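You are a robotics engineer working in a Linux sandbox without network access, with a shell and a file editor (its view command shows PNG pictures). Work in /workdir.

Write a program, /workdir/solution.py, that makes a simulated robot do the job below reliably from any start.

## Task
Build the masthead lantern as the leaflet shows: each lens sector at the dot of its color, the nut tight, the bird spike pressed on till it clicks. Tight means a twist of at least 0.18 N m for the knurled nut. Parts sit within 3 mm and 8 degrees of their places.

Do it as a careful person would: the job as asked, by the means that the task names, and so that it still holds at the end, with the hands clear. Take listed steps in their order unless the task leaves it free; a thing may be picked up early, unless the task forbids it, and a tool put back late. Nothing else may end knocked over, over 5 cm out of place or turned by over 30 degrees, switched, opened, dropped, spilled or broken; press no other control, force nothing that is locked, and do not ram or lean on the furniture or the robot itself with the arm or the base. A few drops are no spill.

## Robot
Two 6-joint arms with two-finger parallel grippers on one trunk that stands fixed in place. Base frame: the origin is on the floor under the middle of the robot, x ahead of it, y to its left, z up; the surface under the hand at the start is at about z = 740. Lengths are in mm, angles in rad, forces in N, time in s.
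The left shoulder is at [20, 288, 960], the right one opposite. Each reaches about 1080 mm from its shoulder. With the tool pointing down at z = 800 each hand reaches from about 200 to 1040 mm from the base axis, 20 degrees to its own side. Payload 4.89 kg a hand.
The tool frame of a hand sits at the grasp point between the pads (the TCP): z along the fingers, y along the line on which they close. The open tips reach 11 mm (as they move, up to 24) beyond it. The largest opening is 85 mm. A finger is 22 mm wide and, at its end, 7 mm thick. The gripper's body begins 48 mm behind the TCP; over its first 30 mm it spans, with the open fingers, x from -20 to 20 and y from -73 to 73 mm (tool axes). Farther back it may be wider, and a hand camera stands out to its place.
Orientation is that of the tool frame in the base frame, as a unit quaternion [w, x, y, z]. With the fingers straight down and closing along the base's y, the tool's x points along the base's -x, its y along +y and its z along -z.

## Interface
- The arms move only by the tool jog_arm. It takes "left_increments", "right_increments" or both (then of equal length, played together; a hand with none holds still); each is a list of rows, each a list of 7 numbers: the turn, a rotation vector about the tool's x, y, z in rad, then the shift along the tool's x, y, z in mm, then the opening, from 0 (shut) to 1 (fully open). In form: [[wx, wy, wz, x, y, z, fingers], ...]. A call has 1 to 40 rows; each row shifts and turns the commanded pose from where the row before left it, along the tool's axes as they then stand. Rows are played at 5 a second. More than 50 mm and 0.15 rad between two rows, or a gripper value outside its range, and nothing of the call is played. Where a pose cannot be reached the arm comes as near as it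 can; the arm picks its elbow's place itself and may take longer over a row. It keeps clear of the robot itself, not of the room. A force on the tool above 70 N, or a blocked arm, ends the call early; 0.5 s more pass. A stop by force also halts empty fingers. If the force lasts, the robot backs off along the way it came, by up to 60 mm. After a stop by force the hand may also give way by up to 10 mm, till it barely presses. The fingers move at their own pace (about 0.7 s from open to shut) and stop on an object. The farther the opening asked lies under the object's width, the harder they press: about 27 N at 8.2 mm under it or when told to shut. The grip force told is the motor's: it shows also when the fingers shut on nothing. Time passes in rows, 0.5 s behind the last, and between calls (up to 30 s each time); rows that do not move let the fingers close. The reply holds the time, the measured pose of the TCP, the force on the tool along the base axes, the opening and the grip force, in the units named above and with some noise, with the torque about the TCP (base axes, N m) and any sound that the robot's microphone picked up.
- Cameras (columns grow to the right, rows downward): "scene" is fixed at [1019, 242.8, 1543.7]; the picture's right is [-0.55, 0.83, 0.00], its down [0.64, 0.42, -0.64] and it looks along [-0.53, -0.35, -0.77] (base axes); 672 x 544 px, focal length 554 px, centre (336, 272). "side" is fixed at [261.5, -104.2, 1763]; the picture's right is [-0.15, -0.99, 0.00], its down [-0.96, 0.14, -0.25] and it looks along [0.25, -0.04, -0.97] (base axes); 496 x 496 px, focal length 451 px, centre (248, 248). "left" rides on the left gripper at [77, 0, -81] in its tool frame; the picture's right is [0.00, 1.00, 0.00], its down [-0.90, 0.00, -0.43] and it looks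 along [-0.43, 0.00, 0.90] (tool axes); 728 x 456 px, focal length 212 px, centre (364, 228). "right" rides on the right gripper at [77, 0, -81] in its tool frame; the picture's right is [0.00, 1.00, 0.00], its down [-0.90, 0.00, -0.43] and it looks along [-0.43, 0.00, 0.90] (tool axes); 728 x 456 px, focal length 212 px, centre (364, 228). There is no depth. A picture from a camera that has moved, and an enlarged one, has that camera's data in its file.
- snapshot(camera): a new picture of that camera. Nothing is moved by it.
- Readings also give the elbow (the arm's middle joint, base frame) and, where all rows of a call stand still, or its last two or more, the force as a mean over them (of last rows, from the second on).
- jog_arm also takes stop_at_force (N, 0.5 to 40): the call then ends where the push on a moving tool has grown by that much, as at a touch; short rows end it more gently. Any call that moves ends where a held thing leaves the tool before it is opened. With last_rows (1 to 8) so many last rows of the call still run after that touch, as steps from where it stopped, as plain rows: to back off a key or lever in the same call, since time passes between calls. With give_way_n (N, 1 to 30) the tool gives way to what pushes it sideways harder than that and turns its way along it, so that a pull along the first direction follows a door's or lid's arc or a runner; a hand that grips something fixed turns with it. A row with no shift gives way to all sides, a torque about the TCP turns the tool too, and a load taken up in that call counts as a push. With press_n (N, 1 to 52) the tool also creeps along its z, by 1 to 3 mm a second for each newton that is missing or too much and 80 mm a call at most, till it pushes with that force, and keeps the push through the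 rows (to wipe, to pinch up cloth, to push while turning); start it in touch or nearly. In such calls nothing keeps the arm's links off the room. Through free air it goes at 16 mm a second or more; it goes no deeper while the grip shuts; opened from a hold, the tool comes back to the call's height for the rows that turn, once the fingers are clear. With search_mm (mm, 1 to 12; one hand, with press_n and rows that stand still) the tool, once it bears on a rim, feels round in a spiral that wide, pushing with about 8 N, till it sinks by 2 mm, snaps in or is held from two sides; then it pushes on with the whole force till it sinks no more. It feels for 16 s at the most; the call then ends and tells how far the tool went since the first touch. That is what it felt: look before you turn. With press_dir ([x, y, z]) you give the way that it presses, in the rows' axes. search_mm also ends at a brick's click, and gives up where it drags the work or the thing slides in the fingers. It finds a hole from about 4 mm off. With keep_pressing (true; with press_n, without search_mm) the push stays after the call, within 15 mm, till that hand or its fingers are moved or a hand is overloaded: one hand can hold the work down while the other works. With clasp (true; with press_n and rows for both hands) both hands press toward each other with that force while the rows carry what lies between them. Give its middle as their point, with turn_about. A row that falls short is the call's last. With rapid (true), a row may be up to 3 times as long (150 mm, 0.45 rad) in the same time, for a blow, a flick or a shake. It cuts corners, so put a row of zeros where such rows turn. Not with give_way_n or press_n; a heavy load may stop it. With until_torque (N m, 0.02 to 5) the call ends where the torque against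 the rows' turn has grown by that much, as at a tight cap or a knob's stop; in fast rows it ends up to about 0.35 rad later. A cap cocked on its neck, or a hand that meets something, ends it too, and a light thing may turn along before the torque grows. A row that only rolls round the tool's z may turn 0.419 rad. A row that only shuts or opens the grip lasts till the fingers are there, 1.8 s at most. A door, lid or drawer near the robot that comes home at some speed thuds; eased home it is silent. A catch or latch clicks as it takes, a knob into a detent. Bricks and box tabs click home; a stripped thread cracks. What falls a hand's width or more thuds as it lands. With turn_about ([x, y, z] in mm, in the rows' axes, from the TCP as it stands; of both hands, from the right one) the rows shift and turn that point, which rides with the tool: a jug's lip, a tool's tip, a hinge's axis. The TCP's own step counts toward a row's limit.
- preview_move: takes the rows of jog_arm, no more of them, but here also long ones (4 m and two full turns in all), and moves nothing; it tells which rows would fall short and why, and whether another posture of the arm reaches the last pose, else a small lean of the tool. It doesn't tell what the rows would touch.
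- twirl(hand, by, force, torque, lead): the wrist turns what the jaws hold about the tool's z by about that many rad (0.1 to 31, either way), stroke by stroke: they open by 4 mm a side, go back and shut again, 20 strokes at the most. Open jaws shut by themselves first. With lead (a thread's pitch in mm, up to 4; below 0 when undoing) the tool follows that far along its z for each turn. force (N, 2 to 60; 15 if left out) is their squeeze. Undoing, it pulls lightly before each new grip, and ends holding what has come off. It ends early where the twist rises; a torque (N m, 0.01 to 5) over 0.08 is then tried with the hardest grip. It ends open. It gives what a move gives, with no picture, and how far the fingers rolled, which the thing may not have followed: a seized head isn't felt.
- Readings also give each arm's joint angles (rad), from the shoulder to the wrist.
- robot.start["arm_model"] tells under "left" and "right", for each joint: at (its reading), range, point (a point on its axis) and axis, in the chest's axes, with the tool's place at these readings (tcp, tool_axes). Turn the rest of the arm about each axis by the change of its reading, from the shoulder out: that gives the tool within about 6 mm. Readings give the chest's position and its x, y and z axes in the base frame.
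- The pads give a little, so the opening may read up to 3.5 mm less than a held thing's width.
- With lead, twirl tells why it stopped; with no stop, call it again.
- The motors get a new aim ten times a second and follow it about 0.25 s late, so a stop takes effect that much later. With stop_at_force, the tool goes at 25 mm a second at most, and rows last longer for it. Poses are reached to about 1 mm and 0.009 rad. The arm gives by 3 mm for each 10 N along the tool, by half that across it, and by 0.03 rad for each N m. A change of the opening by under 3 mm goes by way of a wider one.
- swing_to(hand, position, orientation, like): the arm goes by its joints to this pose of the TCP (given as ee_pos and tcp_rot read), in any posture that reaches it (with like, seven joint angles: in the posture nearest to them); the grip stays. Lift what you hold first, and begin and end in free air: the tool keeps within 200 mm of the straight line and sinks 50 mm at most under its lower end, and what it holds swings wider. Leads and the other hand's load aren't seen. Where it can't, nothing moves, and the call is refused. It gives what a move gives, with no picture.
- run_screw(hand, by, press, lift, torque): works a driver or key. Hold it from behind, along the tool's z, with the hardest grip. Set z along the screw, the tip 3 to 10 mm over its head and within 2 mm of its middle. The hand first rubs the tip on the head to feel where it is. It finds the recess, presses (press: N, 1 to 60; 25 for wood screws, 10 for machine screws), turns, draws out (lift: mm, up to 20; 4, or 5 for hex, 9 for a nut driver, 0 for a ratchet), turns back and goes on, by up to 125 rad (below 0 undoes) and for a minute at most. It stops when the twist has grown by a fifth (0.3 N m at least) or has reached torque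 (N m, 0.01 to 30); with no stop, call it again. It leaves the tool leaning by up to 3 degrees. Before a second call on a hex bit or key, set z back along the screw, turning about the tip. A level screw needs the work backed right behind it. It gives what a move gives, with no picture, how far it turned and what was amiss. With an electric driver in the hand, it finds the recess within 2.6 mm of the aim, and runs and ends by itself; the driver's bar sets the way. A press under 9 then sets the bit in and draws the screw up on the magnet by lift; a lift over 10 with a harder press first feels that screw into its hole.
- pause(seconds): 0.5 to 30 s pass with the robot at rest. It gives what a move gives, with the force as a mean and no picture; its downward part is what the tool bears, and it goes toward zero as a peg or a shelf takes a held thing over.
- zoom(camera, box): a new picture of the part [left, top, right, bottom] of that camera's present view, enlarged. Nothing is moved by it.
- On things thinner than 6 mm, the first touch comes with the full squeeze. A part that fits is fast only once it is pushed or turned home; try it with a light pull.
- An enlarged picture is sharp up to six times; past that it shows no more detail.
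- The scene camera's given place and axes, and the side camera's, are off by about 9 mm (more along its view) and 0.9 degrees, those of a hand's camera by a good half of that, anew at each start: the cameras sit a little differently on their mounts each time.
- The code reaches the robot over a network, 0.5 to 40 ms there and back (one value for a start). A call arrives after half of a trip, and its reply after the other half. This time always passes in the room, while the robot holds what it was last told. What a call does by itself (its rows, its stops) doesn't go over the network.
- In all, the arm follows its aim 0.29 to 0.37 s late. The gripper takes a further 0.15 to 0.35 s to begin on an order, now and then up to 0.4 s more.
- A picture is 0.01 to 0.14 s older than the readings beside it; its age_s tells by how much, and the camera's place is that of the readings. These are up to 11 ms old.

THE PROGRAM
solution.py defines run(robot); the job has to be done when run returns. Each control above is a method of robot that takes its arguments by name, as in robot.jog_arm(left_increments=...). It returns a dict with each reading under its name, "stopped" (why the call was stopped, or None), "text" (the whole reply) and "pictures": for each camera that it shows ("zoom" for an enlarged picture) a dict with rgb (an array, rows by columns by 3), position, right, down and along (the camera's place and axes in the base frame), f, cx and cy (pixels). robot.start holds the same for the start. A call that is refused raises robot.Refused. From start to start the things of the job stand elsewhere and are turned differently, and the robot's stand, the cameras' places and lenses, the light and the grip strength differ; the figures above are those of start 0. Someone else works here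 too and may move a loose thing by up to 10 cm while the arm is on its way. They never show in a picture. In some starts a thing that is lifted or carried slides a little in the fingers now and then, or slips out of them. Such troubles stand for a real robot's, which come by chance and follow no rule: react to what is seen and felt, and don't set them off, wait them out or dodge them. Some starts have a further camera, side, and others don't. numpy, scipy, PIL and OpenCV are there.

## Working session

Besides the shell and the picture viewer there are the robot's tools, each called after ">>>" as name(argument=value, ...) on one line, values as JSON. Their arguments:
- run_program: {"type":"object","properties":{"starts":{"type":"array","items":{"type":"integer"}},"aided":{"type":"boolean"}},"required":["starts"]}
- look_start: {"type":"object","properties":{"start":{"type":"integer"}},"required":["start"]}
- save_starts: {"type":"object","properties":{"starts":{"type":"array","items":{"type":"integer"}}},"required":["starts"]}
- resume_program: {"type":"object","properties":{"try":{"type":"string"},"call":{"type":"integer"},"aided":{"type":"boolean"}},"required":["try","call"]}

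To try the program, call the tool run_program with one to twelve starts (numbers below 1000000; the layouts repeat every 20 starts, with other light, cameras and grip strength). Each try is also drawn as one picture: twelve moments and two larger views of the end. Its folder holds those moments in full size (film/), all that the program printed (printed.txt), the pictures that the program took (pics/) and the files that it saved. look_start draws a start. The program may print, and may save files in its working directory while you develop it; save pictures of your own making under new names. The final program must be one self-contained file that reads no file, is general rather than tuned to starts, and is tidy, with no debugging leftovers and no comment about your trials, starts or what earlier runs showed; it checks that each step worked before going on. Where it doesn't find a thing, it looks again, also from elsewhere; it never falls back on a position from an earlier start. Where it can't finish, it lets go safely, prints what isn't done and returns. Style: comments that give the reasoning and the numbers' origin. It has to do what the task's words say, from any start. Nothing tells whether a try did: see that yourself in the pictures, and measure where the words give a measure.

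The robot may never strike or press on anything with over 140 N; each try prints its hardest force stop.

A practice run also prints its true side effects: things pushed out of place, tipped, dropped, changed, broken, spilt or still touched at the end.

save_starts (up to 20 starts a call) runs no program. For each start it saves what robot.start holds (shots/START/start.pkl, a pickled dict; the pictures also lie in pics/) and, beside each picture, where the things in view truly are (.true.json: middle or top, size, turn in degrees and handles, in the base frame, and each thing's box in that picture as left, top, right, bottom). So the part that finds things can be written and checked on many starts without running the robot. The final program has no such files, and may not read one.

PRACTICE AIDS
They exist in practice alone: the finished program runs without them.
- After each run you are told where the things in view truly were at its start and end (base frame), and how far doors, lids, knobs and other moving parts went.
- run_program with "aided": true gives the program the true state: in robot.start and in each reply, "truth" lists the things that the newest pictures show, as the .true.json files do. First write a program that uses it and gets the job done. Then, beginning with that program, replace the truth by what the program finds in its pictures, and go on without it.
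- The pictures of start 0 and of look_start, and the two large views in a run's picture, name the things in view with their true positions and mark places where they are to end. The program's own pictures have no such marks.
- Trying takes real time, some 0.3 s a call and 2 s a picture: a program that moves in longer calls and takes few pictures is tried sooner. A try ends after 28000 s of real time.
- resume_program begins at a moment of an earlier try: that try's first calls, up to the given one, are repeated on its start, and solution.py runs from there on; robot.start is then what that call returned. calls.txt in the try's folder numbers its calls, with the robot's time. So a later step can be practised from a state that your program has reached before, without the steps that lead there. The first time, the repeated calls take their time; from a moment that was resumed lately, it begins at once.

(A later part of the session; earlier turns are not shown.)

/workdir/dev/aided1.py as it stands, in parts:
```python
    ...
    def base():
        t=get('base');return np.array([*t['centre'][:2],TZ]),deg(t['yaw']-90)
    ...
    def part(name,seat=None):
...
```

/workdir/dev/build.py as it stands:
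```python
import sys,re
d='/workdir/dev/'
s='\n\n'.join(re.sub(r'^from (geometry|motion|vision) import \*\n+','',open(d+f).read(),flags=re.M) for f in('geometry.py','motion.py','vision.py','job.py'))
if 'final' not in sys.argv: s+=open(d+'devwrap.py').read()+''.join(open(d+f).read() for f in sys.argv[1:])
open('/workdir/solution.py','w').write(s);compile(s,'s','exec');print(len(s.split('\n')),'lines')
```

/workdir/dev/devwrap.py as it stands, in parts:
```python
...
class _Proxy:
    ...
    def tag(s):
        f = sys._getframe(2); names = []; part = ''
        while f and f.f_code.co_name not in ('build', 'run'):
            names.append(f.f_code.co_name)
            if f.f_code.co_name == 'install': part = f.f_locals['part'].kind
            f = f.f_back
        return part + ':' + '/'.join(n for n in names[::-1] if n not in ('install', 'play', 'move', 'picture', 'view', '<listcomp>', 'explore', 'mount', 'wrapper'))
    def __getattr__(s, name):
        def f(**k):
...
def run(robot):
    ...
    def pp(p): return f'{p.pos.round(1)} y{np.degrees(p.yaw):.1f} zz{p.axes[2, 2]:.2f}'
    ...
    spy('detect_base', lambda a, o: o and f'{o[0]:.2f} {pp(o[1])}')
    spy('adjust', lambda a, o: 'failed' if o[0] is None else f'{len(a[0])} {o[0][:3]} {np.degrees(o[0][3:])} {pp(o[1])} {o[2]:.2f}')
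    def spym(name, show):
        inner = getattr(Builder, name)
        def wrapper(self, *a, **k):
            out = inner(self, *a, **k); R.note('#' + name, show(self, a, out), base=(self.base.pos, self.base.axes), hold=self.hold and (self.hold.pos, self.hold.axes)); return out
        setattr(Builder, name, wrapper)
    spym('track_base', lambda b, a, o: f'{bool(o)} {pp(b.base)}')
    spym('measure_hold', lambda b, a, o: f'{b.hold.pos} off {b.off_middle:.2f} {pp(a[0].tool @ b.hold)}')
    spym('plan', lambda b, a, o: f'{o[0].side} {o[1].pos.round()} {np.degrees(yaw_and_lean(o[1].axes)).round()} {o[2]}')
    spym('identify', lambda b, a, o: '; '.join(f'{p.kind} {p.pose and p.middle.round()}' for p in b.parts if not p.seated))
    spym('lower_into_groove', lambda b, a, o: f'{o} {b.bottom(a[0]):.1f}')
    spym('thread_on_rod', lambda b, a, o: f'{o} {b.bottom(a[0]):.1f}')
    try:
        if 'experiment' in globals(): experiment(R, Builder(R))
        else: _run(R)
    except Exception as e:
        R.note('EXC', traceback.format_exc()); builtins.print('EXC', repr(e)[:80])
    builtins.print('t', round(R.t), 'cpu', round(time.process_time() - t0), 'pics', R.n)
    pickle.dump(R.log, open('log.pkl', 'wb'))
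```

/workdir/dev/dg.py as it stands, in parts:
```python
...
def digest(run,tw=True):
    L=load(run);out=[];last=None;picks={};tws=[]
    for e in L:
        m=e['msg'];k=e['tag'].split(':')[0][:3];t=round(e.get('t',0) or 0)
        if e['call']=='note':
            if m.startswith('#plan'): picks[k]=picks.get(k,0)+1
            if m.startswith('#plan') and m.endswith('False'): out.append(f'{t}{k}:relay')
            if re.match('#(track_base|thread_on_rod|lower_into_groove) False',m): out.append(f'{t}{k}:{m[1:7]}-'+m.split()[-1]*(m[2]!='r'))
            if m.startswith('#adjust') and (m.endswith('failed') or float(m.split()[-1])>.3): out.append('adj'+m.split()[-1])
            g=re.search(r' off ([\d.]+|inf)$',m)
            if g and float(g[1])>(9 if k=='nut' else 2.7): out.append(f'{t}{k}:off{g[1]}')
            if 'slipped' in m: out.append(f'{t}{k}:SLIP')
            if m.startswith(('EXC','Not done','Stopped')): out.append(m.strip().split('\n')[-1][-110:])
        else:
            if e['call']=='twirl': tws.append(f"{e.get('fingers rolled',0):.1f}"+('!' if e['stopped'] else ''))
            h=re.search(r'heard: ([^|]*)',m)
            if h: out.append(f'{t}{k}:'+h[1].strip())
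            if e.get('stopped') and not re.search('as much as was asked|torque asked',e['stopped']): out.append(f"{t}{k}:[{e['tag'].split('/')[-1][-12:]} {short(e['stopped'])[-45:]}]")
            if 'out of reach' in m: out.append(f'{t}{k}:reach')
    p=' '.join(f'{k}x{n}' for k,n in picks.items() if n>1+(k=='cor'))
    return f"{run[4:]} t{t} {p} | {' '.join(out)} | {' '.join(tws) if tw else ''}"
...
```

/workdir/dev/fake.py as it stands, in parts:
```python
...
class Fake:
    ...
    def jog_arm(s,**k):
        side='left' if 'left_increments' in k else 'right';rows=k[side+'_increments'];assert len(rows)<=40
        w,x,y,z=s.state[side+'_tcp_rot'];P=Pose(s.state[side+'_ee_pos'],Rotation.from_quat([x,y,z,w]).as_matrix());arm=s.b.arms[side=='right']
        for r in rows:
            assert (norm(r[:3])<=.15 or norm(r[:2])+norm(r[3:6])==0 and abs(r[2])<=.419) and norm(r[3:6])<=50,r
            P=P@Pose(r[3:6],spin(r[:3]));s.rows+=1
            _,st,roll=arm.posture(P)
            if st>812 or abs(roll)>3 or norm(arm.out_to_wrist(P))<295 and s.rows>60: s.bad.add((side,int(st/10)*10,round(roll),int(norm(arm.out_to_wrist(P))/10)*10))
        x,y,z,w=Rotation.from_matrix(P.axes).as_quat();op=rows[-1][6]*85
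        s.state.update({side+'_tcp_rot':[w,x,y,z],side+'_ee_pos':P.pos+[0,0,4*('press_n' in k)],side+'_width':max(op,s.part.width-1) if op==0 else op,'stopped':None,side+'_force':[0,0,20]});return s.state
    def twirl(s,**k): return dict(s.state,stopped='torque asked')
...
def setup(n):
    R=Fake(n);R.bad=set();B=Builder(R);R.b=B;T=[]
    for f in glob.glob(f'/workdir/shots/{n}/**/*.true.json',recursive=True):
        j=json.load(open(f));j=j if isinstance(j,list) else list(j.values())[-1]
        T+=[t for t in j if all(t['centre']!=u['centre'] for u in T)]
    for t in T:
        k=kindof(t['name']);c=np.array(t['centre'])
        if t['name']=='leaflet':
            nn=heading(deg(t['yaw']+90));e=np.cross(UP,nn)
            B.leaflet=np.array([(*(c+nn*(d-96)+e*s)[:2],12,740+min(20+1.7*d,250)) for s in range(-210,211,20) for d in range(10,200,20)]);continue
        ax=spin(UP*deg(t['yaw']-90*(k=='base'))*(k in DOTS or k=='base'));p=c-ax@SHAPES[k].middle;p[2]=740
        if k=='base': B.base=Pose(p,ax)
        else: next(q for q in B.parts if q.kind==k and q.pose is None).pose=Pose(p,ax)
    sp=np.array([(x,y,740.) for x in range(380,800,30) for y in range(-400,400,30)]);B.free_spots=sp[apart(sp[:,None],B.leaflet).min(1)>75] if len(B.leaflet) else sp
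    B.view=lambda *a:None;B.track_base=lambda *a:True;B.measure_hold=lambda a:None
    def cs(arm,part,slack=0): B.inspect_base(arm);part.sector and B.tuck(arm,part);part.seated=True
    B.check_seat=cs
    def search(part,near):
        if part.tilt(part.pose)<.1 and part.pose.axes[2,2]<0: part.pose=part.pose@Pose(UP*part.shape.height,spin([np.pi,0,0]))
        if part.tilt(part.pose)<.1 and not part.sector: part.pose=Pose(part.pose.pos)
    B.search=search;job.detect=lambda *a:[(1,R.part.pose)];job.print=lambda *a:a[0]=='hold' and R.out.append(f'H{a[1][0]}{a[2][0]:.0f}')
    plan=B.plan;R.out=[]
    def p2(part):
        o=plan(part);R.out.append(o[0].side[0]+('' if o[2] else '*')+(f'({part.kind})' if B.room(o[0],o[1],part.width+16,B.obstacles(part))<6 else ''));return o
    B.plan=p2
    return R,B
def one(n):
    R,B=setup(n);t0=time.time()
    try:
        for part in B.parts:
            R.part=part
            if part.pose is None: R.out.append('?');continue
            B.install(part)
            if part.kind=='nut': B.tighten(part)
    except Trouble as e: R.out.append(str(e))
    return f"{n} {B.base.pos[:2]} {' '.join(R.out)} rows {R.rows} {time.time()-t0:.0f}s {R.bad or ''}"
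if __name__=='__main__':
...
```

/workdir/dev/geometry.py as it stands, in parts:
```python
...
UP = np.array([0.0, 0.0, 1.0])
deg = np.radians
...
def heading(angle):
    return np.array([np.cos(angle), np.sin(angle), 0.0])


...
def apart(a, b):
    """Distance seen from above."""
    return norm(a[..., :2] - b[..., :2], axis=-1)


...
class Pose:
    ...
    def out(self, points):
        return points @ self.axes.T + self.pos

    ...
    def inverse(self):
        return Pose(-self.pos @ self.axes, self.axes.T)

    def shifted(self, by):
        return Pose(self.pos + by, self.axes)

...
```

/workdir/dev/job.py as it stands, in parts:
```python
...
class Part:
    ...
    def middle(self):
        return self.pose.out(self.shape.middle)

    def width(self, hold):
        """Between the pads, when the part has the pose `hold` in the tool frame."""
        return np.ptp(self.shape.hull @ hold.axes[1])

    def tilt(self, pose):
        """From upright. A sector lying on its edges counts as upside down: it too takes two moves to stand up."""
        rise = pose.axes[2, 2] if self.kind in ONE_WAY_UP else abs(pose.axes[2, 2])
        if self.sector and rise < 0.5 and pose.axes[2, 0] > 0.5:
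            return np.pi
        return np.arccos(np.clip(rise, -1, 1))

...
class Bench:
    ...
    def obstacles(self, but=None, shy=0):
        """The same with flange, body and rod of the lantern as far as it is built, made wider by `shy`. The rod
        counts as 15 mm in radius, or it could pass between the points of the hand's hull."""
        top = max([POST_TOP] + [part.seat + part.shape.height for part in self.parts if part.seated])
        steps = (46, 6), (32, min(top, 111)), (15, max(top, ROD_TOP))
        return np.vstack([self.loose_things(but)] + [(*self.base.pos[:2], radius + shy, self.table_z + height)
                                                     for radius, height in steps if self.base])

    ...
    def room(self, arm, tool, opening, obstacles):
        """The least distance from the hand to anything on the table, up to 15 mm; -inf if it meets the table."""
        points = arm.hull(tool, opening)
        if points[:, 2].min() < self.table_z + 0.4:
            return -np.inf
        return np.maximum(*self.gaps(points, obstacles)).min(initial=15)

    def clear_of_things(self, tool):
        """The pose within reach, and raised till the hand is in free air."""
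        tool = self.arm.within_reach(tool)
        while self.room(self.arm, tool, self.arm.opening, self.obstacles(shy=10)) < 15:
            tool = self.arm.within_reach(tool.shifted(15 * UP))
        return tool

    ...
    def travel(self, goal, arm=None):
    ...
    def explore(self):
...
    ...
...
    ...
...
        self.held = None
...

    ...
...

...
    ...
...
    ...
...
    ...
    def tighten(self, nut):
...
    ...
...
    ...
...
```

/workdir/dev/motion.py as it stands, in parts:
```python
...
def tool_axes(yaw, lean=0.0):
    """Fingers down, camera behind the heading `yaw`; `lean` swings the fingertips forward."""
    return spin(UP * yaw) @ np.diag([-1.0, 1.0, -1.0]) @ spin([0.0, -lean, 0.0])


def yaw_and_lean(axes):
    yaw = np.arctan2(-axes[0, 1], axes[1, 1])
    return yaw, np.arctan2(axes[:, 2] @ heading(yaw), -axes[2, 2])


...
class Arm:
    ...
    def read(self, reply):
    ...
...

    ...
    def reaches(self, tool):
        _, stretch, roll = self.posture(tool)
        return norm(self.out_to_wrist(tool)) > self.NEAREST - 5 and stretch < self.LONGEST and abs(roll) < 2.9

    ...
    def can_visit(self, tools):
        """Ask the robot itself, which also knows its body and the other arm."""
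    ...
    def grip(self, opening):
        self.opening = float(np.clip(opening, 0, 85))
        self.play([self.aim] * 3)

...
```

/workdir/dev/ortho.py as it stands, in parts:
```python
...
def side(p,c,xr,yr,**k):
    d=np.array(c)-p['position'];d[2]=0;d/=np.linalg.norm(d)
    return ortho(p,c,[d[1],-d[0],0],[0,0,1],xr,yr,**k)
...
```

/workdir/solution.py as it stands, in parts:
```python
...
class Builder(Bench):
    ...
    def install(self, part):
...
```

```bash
                  if other.pose and other is not part and not other.seated]
        return all(apart(spot, middle) > radius for middle, radius in others + [(self.base.pos, 46)])

    def grounded(self, pose):
        return pose.shifted(UP * (self.table_z - pose.pos[2]))

    def explore(self):
        """Find the base, calibrate both cameras on it, and then read the same pictures again for the parts."""
        for shift in (0, 70, -50):
            views = self.survey(shift)
            found = list(filter(None, (detect_base(view, self.table_z) for _, view in views)))
            if found:
                break
        else:
            raise Trouble("the lantern base is nowhere to be seen")
        self.base = self.grounded(max(found, key=lambda hit: hit[0])[1])
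        self.map_table([view for _, view in views])
        for arm in self.in_turn():
            self.calibrate(arm)
        for arm, view in views:
            view.remount(arm.mount)
        self.identify([view for _, view in views], fallen=False)
        self.map_table([view for _, view in views])

    def calibrate(self, arm):
        """Find how the camera really sits on the hand from the base's three dots, seen from all round."""
        self.use(arm)
        for _ in range(3):
            seen = []
            for turn, lean, offset in CALIBRATION_POSES:
                axes = tool_axes(arm.facing(self.base.pos) + deg(turn), deg(lean))
                tool = self.clear_of_things(Pose(self.base.pos - axes @ offset, axes))
                if not (arm.reaches(tool) and arm.can_visit([tool])):
                    continue
                self.travel(tool)
                view, before = self.view(self.base.pos, 80), self.base
                found = detect_base(view, self.table_z, lambda spot: apart(spot, before.pos) < 30)
                if found:
                    seen.append((view, found[1]))
                else:
                    self.search_base()
                    if apart(self.base.pos, before.pos) > 25:   # it was moved, so the views so far don't count
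                        seen = []
            mount, base, misfit = adjust(seen) if seen else (None, None, np.inf)
            if misfit < 0.4:
                arm.mount, self.base, self.table_z = mount, base, base.pos[2]
                return
        raise Trouble(f"the {arm.side} camera cannot be calibrated")

    def wide_views(self, point):
        for shift in ((0, 0), (-110, 0), (0, 130), (110, 0), (0, -130)):
            with suppress(Blocked):
                yield View(self.look_from_above(point[:2] + shift, 290), self.arm.mount, self.arm.table_tint)

    def search_base(self):
        """A thing is moved by 100 mm at most."""
        for view in self.wide_views(self.base.pos):
            found = detect_base(view, self.table_z, lambda spot: apart(spot, self.base.pos) < 200)
            if found:
                self.base = self.grounded(found[1])
                return
        raise Trouble("the lantern base is no longer to be seen")

    def search(self, part):
        """Look for a part around where it last was, then all over the table."""
        for view in self.wide_views(part.near) if part.near is not None else ():
            found = detect(view, part.kind, self.table_z, True, lambda spot: self.vacant(spot, part))
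            if found and found[0][0] > 0.55:
                return part.seen_at(found[0][1])
        for shift in (70, -50):
            self.identify([view for _, view in self.survey(shift)], fallen=True)
            if part.pose:
                return
        raise Trouble(f"the {part.name} is nowhere to be seen")

    def track_base(self, perhaps=None):
        """Measure the base anew with what is built on it, and `perhaps` one more part. Returns the view, or None if
        the base isn't where it was."""
        view, fits = self.view(self.base.pos + 20 * UP, 85), []
        for extra in {None, perhaps}:
            stack = Stack([(SHAPES["base"], Pose(0 * UP)), (ROD, Pose(10 * UP))]
                          + [(p.shape, p.place) for p in self.parts if (p.seated or p is extra) and not p.sector])
            pose, _ = best_of(view, stack, [self.base], 8, 1)
            pose, _ = fit(view, stack, turn_to_dots(view, pose, deg(40))[0], freedom(2, 2, yaw=0.05))
            fits.append(fit(view, stack, pose, freedom(0.3, 0.3), (2, 1.5)))
        pose, share = max(fits, key=lambda found: found[1])
        pose, _ = fit(view, DOT_SHAPE, pose, freedom(0.7, 0.7, yaw=0.03), (3, 2, 1.5))
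        if share < 0.35 or turn_to_dots(view, pose, deg(4))[1] < 0.3:
            return None
        self.base = pose
        return view

    def inspect_base(self, turn=None, perhaps=None):
        """Look at the lantern from above with the empty hand, as it stands or at this turn from straight ahead."""
        for _ in range(3):
            yaw, lean = yaw_and_lean(self.arm.aim.axes)
            if turn is not None:
                yaw, lean = self.arm.facing(self.base.pos) + turn, 0
            self.arm.opening = 85
            self.travel(self.arm.within_reach(Pose(self.base.pos + 205 * UP, tool_axes(yaw, lean))))
            view = self.track_base(perhaps)
            if view:
                return view
            self.search_base()
        raise Trouble("the lantern base cannot be measured")


# ---------------------------------------------------------------------------------------------------------------------
# Picking up and putting down
# ---------------------------------------------------------------------------------------------------------------------

# What a grip is for: to carry the part into the lantern, to stand it up, or to shift it to a handier place.
MOUNT, RAISE, SHIFT = "mount", "raise", "shift"


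class Handler(Bench):
    def __init__(self, robot):
        super().__init__(robot)
        self.failed_grips = []

    def around(self, part, point, yaw, lean, past=0):
        """The hand with its fingertips `past` mm beyond this point of the part, but clear of the table."""
        axes = tool_axes(yaw, lean)
        tip = fingertip(part.width(Pose(0 * UP, axes.T @ part.pose.axes)))
        tool = Pose(part.pose.out(np.array(point)) - (tip - past) * axes[:, 2], axes)
        lowest = tool.pos[2] + tip * axes[2, 2] - 11 * abs(axes[2, 0])
        return tool.shifted(UP * max(0, self.table_z + 1 - lowest))

    def top_grips(self, arm, part):
        """(pose, handicap in mm of room) for an upright part. With a sector the hand leans clear of the rod."""
        ways = ([(part.pose.yaw + np.pi, deg(15), 0), (part.pose.yaw, deg(-15), 2)] if part.sector else
                [(arm.facing(part.pose.pos) + turn, 0, 2 * abs(turn)) for turn in deg(np.arange(-105, 106, 15))])
        for yaw, lean, handicap in ways:
            yield self.around(part, (part.edge, 0, TIP_HEIGHT[part.kind]), yaw, lean), handicap

    def side_grips(self, arm, part):
        """The same for a part in any position: across it or by its two ends. A lean of about 40 degrees is best,
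        as the hand can then tip the part a quarter turn and stay off the table."""
        pose, ways = part.pose, []
        axis, length = pose.axes[:, 2], 15 if part.kind == "spike" else part.shape.height   # the spike by its cap
        if abs(axis[2]) > 0.8:
            yaws = pose.yaw + deg(np.arange(0, 360, 180 if part.sector else 30))
        else:
            yaws = np.arctan2(axis[1], axis[0]) + np.array([0, np.pi])
            if part.kind != "spike":
                ways += product(yaws + np.pi / 2, [22 * part.sector], [0.5])
        if not (part.sector and part.tilt(pose) > 2):
            ways += product(yaws, [part.edge], (0.5, 0.25, 0.75))
        for (yaw, across, share), lean in product(ways, deg(np.arange(-60, 61, 15))):
            handicap = 3 * abs(abs(lean) - deg(40)) + 8 * abs(share - 0.5)
            yield self.around(part, (across, 0, share * length), yaw, lean, past=9), handicap

    def seats(self, arm, part, hold):
        """Where the part can be brought on the base: round parts may be turned any way."""
        seat = self.base @ part.place
        if part.sector:
            return [seat]
        ahead = arm.facing(seat.pos) - yaw_and_lean(hold.axes.T)[0]
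        return [Pose(seat.pos, spin(UP * (ahead + turn))) for turn in deg([0, 30, -30, 60, -60, 90, -90])]

    def parking_places(self, arm, part, hold, tool, errand):
        """Free places within both arms' reach. A part that is upside down is tipped past its side, so that it
        cannot fall back; one that is too flat to be set down with the hand aslant is let go a little higher."""
        obstacles = self.obstacles(but=part)
        free = (apart(self.free_spots[:, None], obstacles) - obstacles[:, 2]).min(1)
        score = np.minimum(free, 90) - 0.1 * apart(self.free_spots, np.array([500, 0, 0]))
        lean, tilt = yaw_and_lean(tool.axes)[1], part.tilt(tool @ hold)
        tips = deg([0] if errand == SHIFT else [90, -90] if tilt < 2.4 else [105, -105])
        for spot, turn, tip in product(self.free_spots[np.argsort(-score)[:6]], deg([0, 40, -40, 80, -80]), tips):
            axes = tool_axes(turn, lean + tip) @ hold.axes
            if abs(lean + tip) < deg(70) and (errand == SHIFT or part.tilt(Pose(spot, axes)) < max(0.5, tilt - 1)):
                place = Pose(spot - [*(axes @ part.shape.middle)[:2], (part.shape.hull @ axes[2]).min()], axes)
                higher = self.table_z + 1.5 - arm.hull(place @ hold.inverse(), part.width(hold))[:, 2].min()
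                if higher < 8:
                    yield place.shifted(UP * max(higher, 0))

    def destination(self, arm, part, hold, tool, errand):
        """The first place for the part, gripped like this, that the hand can get to; and how high to come in."""
        if errand == MOUNT:
            goals, lift, obstacles = self.seats(arm, part, hold), ROD_TOP + 14 - part.seat, self.leaflet
        else:
            goals, lift, obstacles = self.parking_places(arm, part, hold, tool, errand), 62, self.obstacles(but=part)
        for goal in goals:
            there = goal @ hold.inverse()
            if (arm.reaches(there) and arm.reaches(there.shifted(UP * lift))
                    and self.room(arm, there, part.width(hold) + 16, obstacles) > 3):
                return goal, lift
        return None, lift

    def ranked(self, part, grips):
        """(arm, pose, opening), the roomiest first. Hull and obstacles are drawn wide, so they may overlap by 3 mm.
        In a tight spot the fingers open less; a grip that has failed goes to the back."""
        options, obstacles = [], self.obstacles(but=part)
        for arm in self.arms:
            for tool, handicap in grips(arm, part):
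                if not (arm.reaches(tool) and arm.reaches(tool.shifted(60 * UP))):
                    continue
                handicap += 12 * sum(tool.gap_to(failed) < 25 for failed in self.failed_grips) - 4 * (arm is self.arm)
                for spare in (16, 9):
                    opening = part.width(tool.inverse() @ part.pose) + spare
                    room = self.room(arm, tool, opening, obstacles)
                    if room > -3:
                        options.append((room - handicap + spare, arm, tool, opening))
                        break
        return [option[1:] for option in sorted(options, key=lambda option: -option[0])]

    def plan(self, part):
        """The best grip that leads somewhere: arm, pose, opening, the kind of grip and its errand."""
        tilt = part.tilt(part.pose)
        stages = ([(self.top_grips, MOUNT)] * int(tilt < 0.06)
                  + [(self.top_grips, SHIFT) if tilt < 0.5 else (self.side_grips, RAISE), (self.side_grips, SHIFT)])
        for grips, errand in stages:
            for arm, tool, opening in self.ranked(part, grips)[:150]:
                hold = tool.inverse() @ part.pose
                goal, lift = self.destination(arm, part, hold, tool, errand)
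                if goal:
                    self.use(arm)
                    there = goal @ hold.inverse()
                    if arm.can_visit([tool.shifted(60 * UP), tool, there.shifted(lift * UP), there]):
                        return tool, opening, grips, errand
        raise Trouble(f"the {part.name} lies where no hand can take it")

    def fetch(self, part):
        """Take the part off the table, unless a look from close by shows that it lies otherwise than planned."""
        planned, opening, grips, errand = self.plan(part)
        self.arm.opening, middle = opening, part.middle
        vertical = Pose(middle + 90 * UP, tool_axes(yaw_and_lean(planned.axes)[0]))
        try:
            self.travel(planned.shifted(60 * UP) if errand == MOUNT else self.clear_of_things(vertical))
            found = detect(self.view(middle, 55), part.kind, self.table_z, errand != MOUNT,
                           lambda spot: self.vacant(spot, part))
            if not found or found[0][0] < 0.5:
                part.near = middle
                return self.search(part)
            part.seen_at(found[0][1])
            tool = min((tool for tool, _ in grips(self.arm, part)), key=planned.gap_to)
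            if planned.gap_to(tool) > 15 or self.room(self.arm, tool, opening, self.obstacles(but=part)) < -4:
                return
            if errand != MOUNT:
                self.travel(tool.shifted(60 * UP))
            self.take(part, tool)
        except Blocked:
            pass
        if not self.held:
            self.failed_grips.append(planned)
        elif errand != MOUNT:
            self.put_down(errand)

    def take(self, part, tool):
        """Come down around the part and shut the fingers; open them again if they meet something or miss it."""
        arm, opening = self.arm, self.arm.opening
        drop = max(4, part.pose.out(part.shape.hull)[:, 2].max() + 4 - arm.hull(tool, opening)[:, 2].min())
        if arm.settle(tool.shifted(drop * UP), 0 * UP):
            arm.touch(-drop * UP, 6)
        short = arm.tool.pos[2] - tool.pos[2]
        if short < 3:
            if arm.stopped or abs(short) > 0.6:
                arm.move(arm.aim.shifted(UP * (1 if arm.stopped else -0.8 * short)))
            arm.grip(0)
            if -5 < arm.width - part.width(arm.tool.inverse() @ part.pose) < 3:
                self.held = part
                return self.note_hold(arm.tool, part.pose)
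        self.let_go(opening)

    def let_go(self, opening):
        self.held = None
        self.arm.grip(opening)
        self.arm.back_off(25 * UP)

    def note_hold(self, tool, pose):
        """Across the fingers the part is always in the middle, whatever the camera says."""
        self.hold = tool.inverse() @ pose
        across = self.hold.out(self.held.shape.hull)[:, 1]
        self.hold.pos[1] -= (across.min() + across.max()) / 2

    def measure_hold(self):
        """How the part really sits between the fingers: it may have turned or slid on the way. A slide along the
        fingers looks much like one across them, so it has to fit clearly better to be believed."""
        self.check_grip()
        shape, turns, pose = self.held.shape, self.held.sector, self.arm.tool @ self.hold
        middle, fits = pose.out(shape.middle), []
        view = self.view(middle, 38)
        for slide in (0, 3, -3, -6, -9):
            poses = [pose.turned(UP * turn, middle).shifted(UP * slide)
                     for turn in deg(np.arange(-20, 21, 4) if turns else [0])]
            found, share = fit(view, shape, best_of(view, shape, poses, 4, 0.7)[0],
                               freedom(1, 1, 1.5 if slide else 0.2, 0.02, 0.1 * turns), (8, 5, 3, 2))
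            fits.append((share - 0.15 * bool(slide), found))
        share, pose = max(fits, key=lambda found: found[0])
        if share > 0.45:
            self.note_hold(view.nominal @ self.arm.camera.inverse(), pose)

    def bottom(self):
        """Height of the held part's underside over the table."""
        return (self.arm.tool @ self.hold).pos[2] - self.table_z

    def tool_for(self, goal):
        """The hand's pose that brings the held part there; a tilt too small to be sure of is left alone."""
        tool = goal @ self.hold.inverse()
        level = Pose(tool.pos, tool_axes(yaw_and_lean(tool.axes)[0], yaw_and_lean(self.arm.aim.axes)[1]))
        return level.shifted(goal.pos - level.out(self.hold.pos)) if level.angle_to(tool) < 0.03 else tool

    def put_down(self, errand):
        """Set the held part on a free spot, and look how it has come to rest."""
        arm, part = self.arm, self.held
        for errand in (errand, SHIFT):
            goal, lift = self.destination(arm, part, self.hold, arm.aim, errand)
            if goal:
                break
        else:
            raise Trouble(f"there is no room to put the {part.name} down")
        self.travel((goal @ self.hold.inverse()).shifted(lift * UP))
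        arm.move(arm.aim.shifted((14 - lift) * UP), step=20)
        arm.touch(-16 * UP, 3, 2)
        self.check_grip()
        part.pose = arm.tool @ self.hold
        part.near = part.middle
        self.let_go(arm.width + 16)
        self.search(part)


# ---------------------------------------------------------------------------------------------------------------------
# Building
# ---------------------------------------------------------------------------------------------------------------------

# The gripper's body is 48 mm behind the TCP, so with the rod between the fingers the TCP stays this high.
LOWEST_OVER_ROD = ROD_TOP - 48 + 4
# How far over its seat a part may be let go. The low ones slide the rest of the way; the nut rests on the start of
# the 6 mm of thread.
LET_GO_WITHIN = dict(driver=70, core=45, deck=30, anchor=7, hood=7, nut=8, spike=4)
# A part's worst corner may seem this far from its place: the leaflet's 3 mm and a little for the measuring.
SEATED_WITHIN = 3.5
# The twist asked of the nut: the task's 0.18 N m, and more than twice the 0.03 N m noise of the wrist's sensor.
TIGHT = 0.26


class Builder(Handler):
    def hover_over_base(self, part):
        """Carry the part over its seat and measure both. Returns the seat, or None if that is out of reach."""
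        for _ in range(4):
            seat, lift = self.destination(self.arm, part, self.hold, self.arm.aim, MOUNT)
            if seat is None:
                return None
            self.travel(self.tool_for(seat).shifted(lift * UP))
            before = self.base
            if self.track_base():
                self.measure_hold()
                return self.base @ before.inverse() @ seat
            self.search_base()
        raise Trouble("the lantern base cannot be measured")

    def thread_on_rod(self, part, seat):
        """True once the part is down the rod as far as the hand can follow it. It is pushed harder where it rubs
        on the way, but not where it stands on the rod's tip."""
        arm, tool = self.arm, self.tool_for(seat)
        arm.settle(tool.shifted(UP * (ROD_TOP + 4 - part.seat)), self.hold.pos)
        self.check_grip()
        lowest = max(self.table_z + LOWEST_OVER_ROD, tool.pos[2] - (3 if part.kind == "spike" else 1))
        for force in (6, 10, 14):
            stopped = arm.touch(UP * (lowest - arm.aim.pos[2]), force)
            self.check_grip()
            height = self.bottom() - part.seat
            if not stopped or height < (8 if part.kind == "nut" else 1) or force > 6 and self.bottom() > ROD_TOP - 3:
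                break
        return height < LET_GO_WITHIN[part.kind]

    def lower_into_groove(self, part, seat):
        """True once the sector stands over the groove with the fingertips down at the posts. It passes the posts
        3 mm outside its place, and is then drawn in against them, which lines it up."""
        arm, outward = self.arm, seat.axes[:, 0]
        lowest = POST_TOP - TIP_HEIGHT[part.kind] - part.seat
        arm.move(self.tool_for(seat).shifted(3 * outward + 52 * UP), step=25)
        self.check_grip()
        stopped = arm.touch((lowest + 8 - 52) * UP, 5)
        self.check_grip()
        if stopped:
            return False
        self.measure_hold()
        arm.move(self.tool_for(seat).shifted((lowest + 5) * UP - 0.5 * outward), step=2)
        arm.touch(-12 * UP, 4, 1.5)
        self.check_grip()
        return self.bottom() < part.seat + lowest + 2.5

    def mount(self, part):
        seat = self.hover_over_base(part)
        if seat is None:
            self.put_down(SHIFT)
        elif (self.lower_into_groove if part.sector else self.thread_on_rod)(part, seat):
            self.let_go(self.arm.width + 9)
            self.review(part)
        else:
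            self.lift_off()

    def lift_off(self):
        self.arm.move(self.arm.aim.shifted(UP * (ROD_TOP + 14 - self.bottom())), step=10)
        self.check_grip()

    def find_on_base(self, view, part):
        """The part's pose at its seat or near it, or None: a sector may have tipped outward, the others may hang
        on the rod. Of a sector only the top rim counts, as the groove has the outline of its foot."""
        seat, shape = self.base @ part.place, part.shape
        if part.sector:
            poses = [seat.turned(lean * seat.axes[:, 1], seat.out(25 * heading(0))) for lean in deg(range(0, 33, 2))]
        else:
            poses = [seat.shifted(z * UP) for z in range(ROD_TOP - part.seat)]
        pose, _ = best_of(view, shape, poses, 0, 1)
        pose, _ = fit(view, shape, pose, freedom(0.7, 0.7, 0.7, 0.04 if part.sector else 0.02, 0.04 * part.sector))
        points, pixels, along = view.trace(shape, pose)
        upper = pose.into(points)[:, 2] > 40 * part.sector - 1
        return pose if view.nearest(pixels[upper], along[upper], 1.5)[0].mean() > 0.42 else None

    def out_of_seat(self, part):
        """How far the part's worst corner is from where it belongs."""
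        seat = self.base @ part.place
        return norm(part.pose.out(part.shape.hull) - seat.out(part.shape.hull), axis=1).max() if part.pose else np.inf

    def check_seat(self, part, within=SEATED_WITHIN):
        """Look whether the part sits right, from other sides too if it doesn't seem to."""
        part.near = self.base.pos
        for turn in (None, None, 1.2, -1.2, 0.4) if part.sector else (None, 1.2, -1.2):
            part.pose = self.find_on_base(self.inspect_base(turn, None if part.sector else part), part)
            part.seated = self.out_of_seat(part) < within
            if part.seated:
                return
            if part.sector and part.pose and part.pose.into(self.base.pos + 60 * UP)[0] < -3:
                self.tuck(part)

    def tuck(self, part):
        """Push a sector that has tipped outward back upright, 7 mm under its top, with the side of the shut fingers
        (11 mm from the TCP): from well outside the flange to 1 mm short of the sector's 26 mm radius."""
        arm, seat = self.arm, self.base @ part.place
        yaw = min(seat.yaw, seat.yaw + np.pi, key=lambda yaw: abs(wrap(yaw - arm.facing(seat.pos))))
        tool = Pose(self.base.pos + 63 * seat.axes[:, 0] + UP * (53 + fingertip(0)), tool_axes(yaw))
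        arm.opening = 0
        self.travel(tool.shifted(20 * UP))
        if not arm.touch(-20 * UP, 5):
            arm.touch(-25 * seat.axes[:, 0], 4, 2)
            arm.move(tool, step=10)

    def review(self, part):
        """After a part was let go or has fallen over the base: see that it sits and that the sectors, which stand
        loose until the deck is on, still do. If it doesn't sit, take it off again."""
        self.check_seat(part, dict(nut=10, spike=6).get(part.kind, SEATED_WITHIN))  # these two are not yet home
        if not any(other.seated for other in self.parts if other.kind == "deck"):
            for other in self.parts:
                if other.sector and other.seated and other is not part:
                    self.check_seat(other)
                    if not other.seated:
                        return self.take_back(other)
        if not part.seated:
            self.take_back(part)

    def take_back(self, part):
        """Grip a part that sits badly on the base; if the fingers find nothing there, it is lost."""
        arm = self.arm
        if part.sector or not part.pose:
            part.pose = self.base @ part.place
        tools = [tool for tool, _ in sorted(self.top_grips(arm, part), key=lambda grip: grip[1]) if arm.reaches(tool)]
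        if tools:
            tool = tools[0].shifted(UP * max(0, self.table_z + LOWEST_OVER_ROD - 2 - tools[0].pos[2]) * (not part.sector))
            arm.opening = part.width(tool.inverse() @ part.pose) + 10
            self.travel(tool.shifted(UP * (self.table_z + ROD_TOP + 14 - part.pose.pos[2])))
            self.take(part, tool)
        if self.held:
            self.lift_off()
        else:
            part.pose = None

    def advance(self, part):
        """Do the next thing that the part's state asks for."""
        part.tries += 1
        if part.tries > 30:
            raise Trouble(f"the {part.name} could not be put in place")
        if self.hold and self.held and self.arm.width < self.held.width(self.hold) - 6:
            print(f"The {part.name} slipped from the fingers.")
            part.pose, part.near = None, self.arm.tool.pos
            self.let_go(part.width(self.hold) + 16)
            if apart(part.near, self.base.pos) < 60:
                self.review(part)
        elif self.held:
            self.mount(part)
        elif part.pose:
            self.fetch(part)
        else:
            self.search(part)

    def holding_poses(self):
        """Ways for a hand to press the flange down: leaning by 45 degrees, clear of the other hand, its fingers
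        66 mm apart astride the 60 mm collar. Each with the pose that the hand comes in from."""
        options, obstacles = [], self.loose_things()
        for (arm, other), yaw in product((self.arms, self.arms[::-1]), deg(np.arange(0, 360, 15))):
            axes = tool_axes(yaw, deg(45))
            tool = Pose(self.base.pos - 20 * heading(yaw) + 6 * UP - axes @ [11, 0, fingertip(66)], axes)
            back = tool.shifted(8 * UP - 110 * axes[:, 2])
            if arm.reaches(tool) and arm.reaches(back) and other.reaches(self.over_nut(other, 90)):
                room = min(self.room(arm, pose, 66, obstacles) for pose in (tool, back))
                if room > 3:
                    options.append((abs(wrap(yaw + arm.sign * deg(60))) - room / 10, arm, other, tool, back))
        return [option[1:] for option in sorted(options, key=lambda option: option[0])]

    def over_nut(self, arm, height):
        """The hand on the lantern's axis, its fingertips this far over the hood."""
        return Pose(self.base.pos + UP * (111 + height + fingertip(26)), tool_axes(arm.facing(self.base.pos)))

    def hold_base(self):
        """The base stands loose and would turn with the nut, so one hand presses it down; returns that hand.
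        20 N at the flange holds about twice the twist asked."""
        options = self.holding_poses()
        for _ in range(15):
            if not options:
                break
            holder, turner, tool, back = options.pop(0)
            before = self.base
            self.use(turner)
            self.inspect_base(0)
            if apart(self.base.pos, before.pos) < 10:
                if not holder.can_visit([back.shifted(60 * UP), back, tool]):
                    continue
                holder.opening = 66
                self.travel(back, holder)
                self.inspect_base(0)
            if apart(self.base.pos, before.pos) >= 10:
                options = self.holding_poses()
                continue
            tool, along = tool.shifted(self.base.pos - before.pos), tool.axes[:, 2]
            if holder.move(tool.shifted(8 * UP - 30 * along), step=20) and not holder.touch(30 * along, 6):
                holder.touch(-12 * UP, 4)
                holder.press_down(20)
                if holder.force[2] > 12 and norm(holder.tool.pos - tool.pos) < 6:
                    return holder
            self.release_base(holder)
        raise Trouble("no hand can hold the base while the nut is turned")

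    def release_base(self, holder):
        holder.back_off(12 * UP)
        holder.back_off(-100 * holder.aim.axes[:, 2])

    def tighten(self, nut):
        """Run the nut down its six turns of 1 mm, then try the twist once more to see that it holds."""
        holder, arm = self.hold_base(), self.arm
        self.track_base()
        turned, proofs = 0, 0
        arm.opening = 2 * nut.shape.radius + 12
        arm.move(self.over_nut(arm, 25), step=20)
        for _ in range(14):
            tool = self.over_nut(arm, 3.5 + max(0, 6 - turned / (2 * np.pi)))
            if norm(arm.tool.pos - tool.pos) > 1.5:
                arm.settle(Pose(tool.pos, tool_axes(yaw_and_lean(arm.tool.axes)[0])), 0 * UP)
            turned += arm.twirl(by=1 if proofs else 5.2, lead=1, torque=TIGHT)
            proofs += "torque asked" in (arm.stopped or "")
            if proofs == 2:
                break
        self.let_go(2 * nut.shape.radius + 12)
        self.release_base(holder)
        self.park(holder)
        self.check_seat(nut)
        if proofs < 2 or not nut.seated:
            raise Trouble("the nut does not get tight")

    def press_home(self, spike):
        """The spike mostly clicks as it is put on. If it hasn't, the fingertips press on the shoulder of its
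        16 mm cap, on either side of the needle."""
        for force in (10, 16, 24):
            if any(arm.heard_snap for arm in self.arms):
                return
            self.inspect_base(0)
            self.arm.opening = 9
            above = self.base.pos + UP * (spike.seat + 16 + 12 + fingertip(9))
            self.arm.settle(Pose(above, tool_axes(self.arm.facing(above))), 0 * UP)
            self.arm.touch(-20 * UP, force, 2)
            self.arm.back_off(45 * UP)
        self.check_seat(spike, 1.5)
        if not spike.seated:
            raise Trouble("the bird spike does not click")

    def build(self):
        self.explore()
        for step, part in enumerate(self.parts):
            while undone := [earlier for earlier in self.parts[:step + 1] if not earlier.seated]:
                with suppress(Dropped):
                    self.advance(self.held or undone[0])
            if part.kind == "nut":
                self.tighten(part)
            if part.kind == "spike":
                self.press_home(part)

    def withdraw(self):
        """Set down what is still held, and take both hands away."""
        mishaps = Trouble, Dropped, self.arm.robot.Refused
        with suppress(*mishaps):
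            if self.held:
                self.put_down(SHIFT)
        with suppress(*mishaps):
            if self.held:
                self.arm.touch(-self.bottom() * UP, 3)
                self.let_go(self.arm.width + 16)
        for arm in self.in_turn():
            with suppress(*mishaps):
                self.park(arm)


def run(robot):
    builder = Builder(robot)
    try:
        builder.build()
        print("The lantern is built, the nut is tight and the bird spike is on.")
    except Exception as reason:     # whatever went wrong, the hands have to come clear
        print(f"Stopped: {reason}.")
        print("Not in place:", ", ".join(part.name for part in builder.parts if not part.seated) or "nothing")
    builder.withdraw()
E
python - <<'E'
import re
s=open('motion.py').read()
s=s.replace('''        self.opening = 85.0
''','''        self.opening, self.heard_snap = 85.0, False
''')
s=s.replace('''        self.stopped, self.text = reply["stopped"], reply["text"]
''','''        self.stopped = reply["stopped"]
        self.overloaded = "limit" in (self.stopped or "")
        self.heard_snap |= "snap" in str(reply.get("heard"))
''')
s=s.replace('''    def posture(self, tool):''','''    def facing(self, point):
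        """The yaw at which the last joint is in the middle of its range when the hand is over this point."""
        return self.azimuth(Pose(point, tool_axes(0)))

    def posture(self, tool):''')
s=s.replace('''        arrived = self.move(tool)
        for _ in range(3):''','''        arrived = self.move(tool, step=5, stop_at_force=8)
        for _ in range(3):''')
s=s.replace('''    def twirl(self, **options):
''','''    def back_off(self, by):
        """Move away from a thing. Losing touch with it can end the call, and the move is then taken up again."""
        goal = self.aim.shifted(by)
        if not self.move(goal, step=12):
            self.move(goal, step=12)

    def press_down(self, force):
        self.play([self.aim] * 8, press_n=force, press_dir=[float(v) for v in -UP @ self.aim.axes], keep_pressing=True)
        self.aim = self.tool

    def twirl(self, **options):
        """Returns how far the fingers rolled. The controller may break the call off; the hand then stays put."""
''')
s=s.replace('''max(self.width, 34)
        return reply
''','''max(self.width, 34)
        return reply.get("fingers rolled", 0)
''')
open('motion.py','w').write(s)
s=open('geometry.py').read()
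s=s.replace('''from dataclasses''','''from contextlib import suppress
from dataclasses''')
s=s.replace('''    @property
    def yaw''','''    def gap_to(self, other):
        """One figure for shift and turn: the turn counts as much as it moves a point 60 mm out."""
        return norm(self.pos - other.pos) + 60 * self.angle_to(other)

    @property
    def yaw''')
open('geometry.py','w').write(s)
s=open('vision.py').read()
s=s.replace('''class View:''','''def log_colour(rgb):
    return np.log(rgb.astype(np.float32) + 12)

class View:''')
s=s.replace('np.log(picture["rgb"].astype(np.float32) + 12)','log_colour(picture["rgb"])')
s=s.replace('''        self.hull = np.vstack([circle(r, z, half=half)[:, :3] for r, z in section])''','''        self.hull = np.array([r * heading(angle) + z * UP for r, z in section for angle in np.linspace(-half, half, 41)])''')
open('vision.py','w').write(s)
E
grep -n "tag\|spym" devwrap.py | head -3; python lg.py 024_start33 400 404 | cut -c1-100; python - <<'E'
from lg import *
print([e['stopped'] for e in load('024_start33') if 'limit' in (e.get('stopped') or '')][0])
E
```

```text
9:    def tag(s):
21:            e['call'] = name; e['args'] = {a: (b if not a.endswith('increments') else len(b)) for a, b in k.items()}; e['tag'] = s.tag()
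32:        s.log.append(dict(call='note', tag=s.tag(), t=s.t, msg=' '.join(str(x) for x in a), **k))
401.4 red:pick/travel r [703.0,-26.7,825.8] F[0.5,-0.1,-0.4] w57.1 
402.5 red:take/settle r [703.2,-26.3,799.1] F[-1.1,1.3,1.9] w57.1 stops so far: 1,the hardest at 70 
403.5 red:take/touch r [703.2,-26.5,799.0] F[0.0,-0.3,0.3] w57.1 stops so far: 1,the hardest at 70 N
stopped in row 3 (right hand): the force on the tool passed its limit at 70 N (the readings are from after the stop); the commanded pose is now the measured one
```

```bash
cd /workdir/dev; python - <<'E'
s=open('devwrap.py').read()
s=s.replace("== 'install': part = f.f_locals['part'].kind","in ('advance', 'trial'): part = f.f_locals['part'].kind")
s=s.replace("('install', 'play',","('advance', 'trial', 'experiment', 'play',")
a=s.index("    spym('measure_hold'");b=s.index("    try:\n        if 'experiment'")
s=s[:a]+'''    spym('measure_hold', lambda b, a, o: f'{b.hold.pos} {pp(b.arm.tool @ b.hold)}')
    spym('plan', lambda b, a, o: f'{b.arm.side} {o[0].pos.round()} {np.degrees(yaw_and_lean(o[0].axes)).round()} w{o[1]:.0f} tilt{np.degrees(a[0].tilt(a[0].pose)):.0f} {o[3]}')
    spym('identify', lambda b, a, o: '; '.join(f'{p.kind} {p.pose and p.middle.round()}' for p in b.parts if not p.seated))
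    spym('lower_into_groove', lambda b, a, o: f'{o} {b.bottom():.1f}')
    spym('thread_on_rod', lambda b, a, o: f'{o} {b.bottom():.1f}')
    spym('out_of_seat', lambda b, a, o: f'{a[0].kind} off {o:.1f}')
    spym('take', lambda b, a, o: f'{bool(b.held)}')
    spym('take_back', lambda b, a, o: f'{a[0].kind} {bool(b.held)}')
'''+s[b:]
open('devwrap.py','w').write(s)
s=open('dg.py').read()
s=s.replace("""if m.startswith('#plan') and m.endswith('False'): out.append(f'{t}{k}:relay')""","""if m.startswith('#plan') and not m.endswith('mount'): out.append(f'{t}{k}:'+m.split()[-1]+m.split()[-2][4:])
            if m.startswith(('#take False','#take_back','X ')): out.append(f'{t}{k}:'+m.strip('#'))""")
s=s.replace("""r' off ([\\d.]+|inf)$'""","""r'(\\w)\\w+ off ([\\d.]+|inf)$'""").replace("float(g[1])>(9 if k=='nut' else 2.7): out.append(f'{t}{k}:off{g[1]}')","float(g[2])>(9 if k=='nut' else 2.7): out.append(f'{t}{k}:{g[1]}off{g[2]}')")
s=s.replace("if e.get('stopped') and not","if e.get('stopped') and 'release_base' not in e['tag'] and not").replace("[:900]","[:1500]")
s=s.replace("if h: out","if h and 'thud' not in h[1]: out")
s=s.replace("'as much as was asked|torque asked'","'as much as was asked|torque asked|held thing left'")
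open('dg.py','w').write(s)
s=open('fake.py').read()
s=s.replace("max(op,s.part.width-1) if op==0 else op","s.part.width((arm.tool.inverse()@s.part.pose) if not s.b.held else s.b.hold)-1 if op==0 else op")
s=s.replace("B.measure_hold=lambda a:None","B.measure_hold=lambda:None")
s=s.replace("def cs(arm,part,slack=0): B.inspect_base(arm);part.sector and B.tuck(arm,part);part.seated=True","def cs(part,slack=0): B.inspect_base();part.sector and B.tuck(part);part.seated=True;part.pose=B.base@part.place")
s=s.replace("def search(part,near):","def search(part):")
s=s.replace("R.out.append(o[0].side[0]+('' if o[2] else '*')+(f'({part.kind})' if B.room(o[0],o[1],part.width+16,B.obstacles(part))<6 else ''))","R.out.append(B.arm.side[0]+('' if o[3]==MOUNT else '*')+(f'({part.kind})' if B.room(B.arm,o[0],o[1],B.obstacles(part))<6 else ''))")
s=s.replace("            B.install(part)\n","            while not part.seated: B.advance(part)\n")
s=s.replace("B.tighten(part)\n","B.tighten(part)\n            if part.kind=='spike': B.press_home(part);B.withdraw()\n")
open('fake.py','w').write(s)
E
OMP_NUM_THREADS=1 python fake.py
```

```text
0 [ 440. -131.] r r r r r r r r r r r rows 1417 4s 
1 [554. 111.] r r r r r r r r l l r rows 1444 19s 
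2 [ 455. -189.] r r r r r r r l l l r rows 1490 18s 
3 [571. 155.] r r r(red) l(green) l l l l l l r rows 1517 18s 
4 [348.  14.] r r r r r r r r r r r rows 1443 18s 
5 [508. -64.] r r r r r r r r r r r rows 1440 18s 
6 [285. 187.] r r r r r r r r r r l rows 1486 10s 
7 [ 484. -179.] r r r r r r r r r r r rows 1367 14s 
8 [508.  44.] r r r r(green) r r r r l l r rows 1521 22s 
9 [538. -13.] r r r r r r r r r r r rows 1389 19s 
10 [625. 303.] l l l l r* l l l l l l l rows 1621 21s 
11 [526. -40.] r r r r r r r r r r r rows 1419 19s 
12 [303. -25.] r r r r l l l l l(hood) l r rows 1627 20s 
13 [645. -71.] r r r r r r r r r r r rows 1434 21s 
14 [418. 109.] r r r r l l l l l l l rows 1436 14s 
15 [581.  29.] r r r r r r r r r r r rows 1399 19s 
16 [495. 263.] l r r r l l l l l l r rows 1579 20s 
17 [544. 173.] r r r r r l l l l l r rows 1522 17s 
18 [515. 174.] r r r r r r r r r r r rows 1479 20s 
19 [669. -20.] r r r r r* r r r r r r r rows 1546 5s 
```

```bash
cd /workdir/dev; cat > x_drop.py <<'E'

def trial(R, B, part, rng, mode):
    part.tries = 0; B.failed_grips = []
    def upright():
        while True:
            if part.pose and not B.held and part.tilt(part.pose) < 0.06: return
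            part.tries += 1
            with suppress(Dropped): B.advance(part)
    def grab():
        while not B.held:
            upright()
            with suppress(Dropped): B.advance(part)
    grab(); arm = B.arm
    for _ in range(200):
        spot = B.base.pos + rng.uniform(60, 200) * heading(rng.uniform(0, 7))
        lean, z = (rng.uniform(-75, -45), rng.uniform(110, 150)) if mode == 0 else (rng.uniform(105, 125), 215)
        tool = Pose(spot + z * UP, tool_axes(arm.facing(spot) + rng.uniform(-.6, .6), deg(lean)))
        if (apart(B.free_spots, spot).min() < 25 and spot[0] > 330 and arm.reaches(tool) and arm.reaches(tool.shifted(60 * UP))
                and B.room(arm, tool, 60, B.obstacles(shy=10)) > 10 and arm.can_visit([tool.shifted(60 * UP), tool])): break
    else: print('X no pose'); tool = arm.aim.shifted(100 * UP)
    with suppress(Dropped):
        B.travel(tool); arm.grip(arm.width + 12); arm.grip(0)
    B.advance(part)
    B.travel(B.clear_of_things(Pose(arm.tool.pos + 60 * UP, tool_axes(arm.facing(arm.tool.pos)))))
    upright()
    print('X ok')

def experiment(R, B):
    rng = np.random.default_rng(int(R.start['left_ee_pos'][0] * 10) + SEED)
    B.explore()
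    for index, mode in TRIALS:
        part = B.parts[index]
        try: trial(R, B, part, rng, mode)
        except Trouble as e:
            print('X', e); part.pose = None
            if B.held: B.let_go(80)
    for part in B.parts: part.tries = 0
    B.withdraw()
SEED = 0
TRIALS = [(0, 0), (1, 0), (7, 0), (9, 0), (10, 0), (8, 1), (5, 0), (0, 1), (6, 0), (8, 0)]
E
python build.py x_drop.py
```

```text
1623 lines
```

>>> run_program(starts=[4,9], aided=true)

```text
start 4: the program ran to its end; ended at 963 s after 443 calls; force stops 0; side effects: none; picture: runs/025_start4/film.png
truly, at the start (base frame, mm): lantern base middle [348.0, 14.0, 807.0], turned -26.0 degrees; red lens sector middle [300.0, 271.0, 762.0], turned -122.0 degrees; green lens sector middle [447.0, 42.0, 762.0], turned 67.0 degrees; white lens sector middle [391.0, -312.0, 762.0], turned 39.0 degrees; driver module middle [332.0, 191.0, 751.0], turned 51.0 degrees; lamp core middle [508.0, 21.0, 751.0], turned -54.0 degrees; lamp core middle [290.0, -186.0, 751.0], turned 132.0 degrees; middle deck middle [434.0, 294.0, 749.0], turned 12.0 degrees; anchor light lens middle [384.0, -204.0, 756.0], turned -138.0 degrees; lantern hood middle [528.0, 122.0, 747.0], turned -40.0 degrees; knurled nut middle [550.0, -119.0, 746.0], turned -15.0 degrees; bird spike middle [414.0, -88.0, 766.0], turned 4.0 degrees; leaflet middle [703.0, -71.0, 873.0], turned -87.0 degrees
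truly, at the end (base frame, mm): lantern base middle [348.0, 14.0, 807.0], turned -26.0 degrees; red lens sector middle [300.0, 271.0, 762.0], turned -122.0 degrees; green lens sector middle [454.0, 30.0, 746.0], turned 61.0 degrees; white lens sector middle [391.0, -312.0, 762.0], turned 39.0 degrees; driver module middle [392.0, 139.0, 751.0], turned 92.0 degrees; lamp core middle [521.0, 65.0, 749.0], turned 174.0 degrees; lamp core middle [508.0, -222.0, 751.0], turned 58.0 degrees; middle deck middle [399.0, -31.0, 750.0], turned 4.0 degrees; anchor light lens middle [532.0, -36.0, 757.0], turned 7.0 degrees; lantern hood middle [375.0, 54.0, 759.0], turned 84.0 degrees; knurled nut middle [386.0, -138.0, 746.0], turned -99.0 degrees; bird spike middle [480.0, -131.0, 766.0], turned 57.0 degrees
t 963 cpu 609 pics 108

start 9: the program ran to its end; ended at 2758 s after 1054 calls; force stops 0; side effects: none; picture: runs/025_start9/film.png
truly, at the start (base frame, mm): lantern base middle [538.0, -13.0, 807.0], turned -105.0 degrees; red lens sector middle [405.0, 169.0, 762.0], turned 107.0 degrees; green lens sector middle [371.0, -224.0, 762.0], turned 85.0 degrees; white lens sector middle [449.0, -248.0, 762.0], turned -139.0 degrees; driver module middle [659.0, -2.0, 751.0], turned -69.0 degrees; lamp core middle [459.0, 88.0, 751.0], turned 125.0 degrees; lamp core middle [387.0, 60.0, 751.0], turned -5.0 degrees; middle deck middle [582.0, 255.0, 749.0], turned -121.0 degrees; anchor light lens middle [458.0, -159.0, 756.0], turned -155.0 degrees; lantern hood middle [562.0, 102.0, 747.0], turned -10.0 degrees; knurled nut middle [537.0, -123.0, 746.0], turned -49.0 degrees; bird spike middle [650.0, -90.0, 766.0], turned -78.0 degrees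; leaflet middle [848.0, -41.0, 873.0], turned -92.0 degrees
truly, at the end (base frame, mm): lantern base middle [538.0, -13.0, 807.0], turned -105.0 degrees; red lens sector middle [405.0, 169.0, 762.0], turned 107.0 degrees; green lens sector middle [371.0, -224.0, 762.0], turned 85.0 degrees; white lens sector middle [449.0, -248.0, 762.0], turned -139.0 degrees; driver module middle [320.0, -102.0, 751.0], turned 90.0 degrees; lamp core middle [477.0, 13.0, 749.0], turned -59.0 degrees; lamp core middle [373.0, 101.0, 751.0], turned -10.0 degrees; middle deck middle [418.0, -117.0, 756.0], turned -119.0 degrees; anchor light lens middle [506.0, 154.0, 756.0], turned -140.0 degrees; lantern hood middle [448.0, -88.0, 747.0], turned 114.0 degrees; knurled nut middle [387.0, -95.0, 745.0], turned -164.0 degrees; bird spike middle [540.0, -159.0, 766.0], turned -21.0 degrees
t 2758 cpu 2577 pics 414
```

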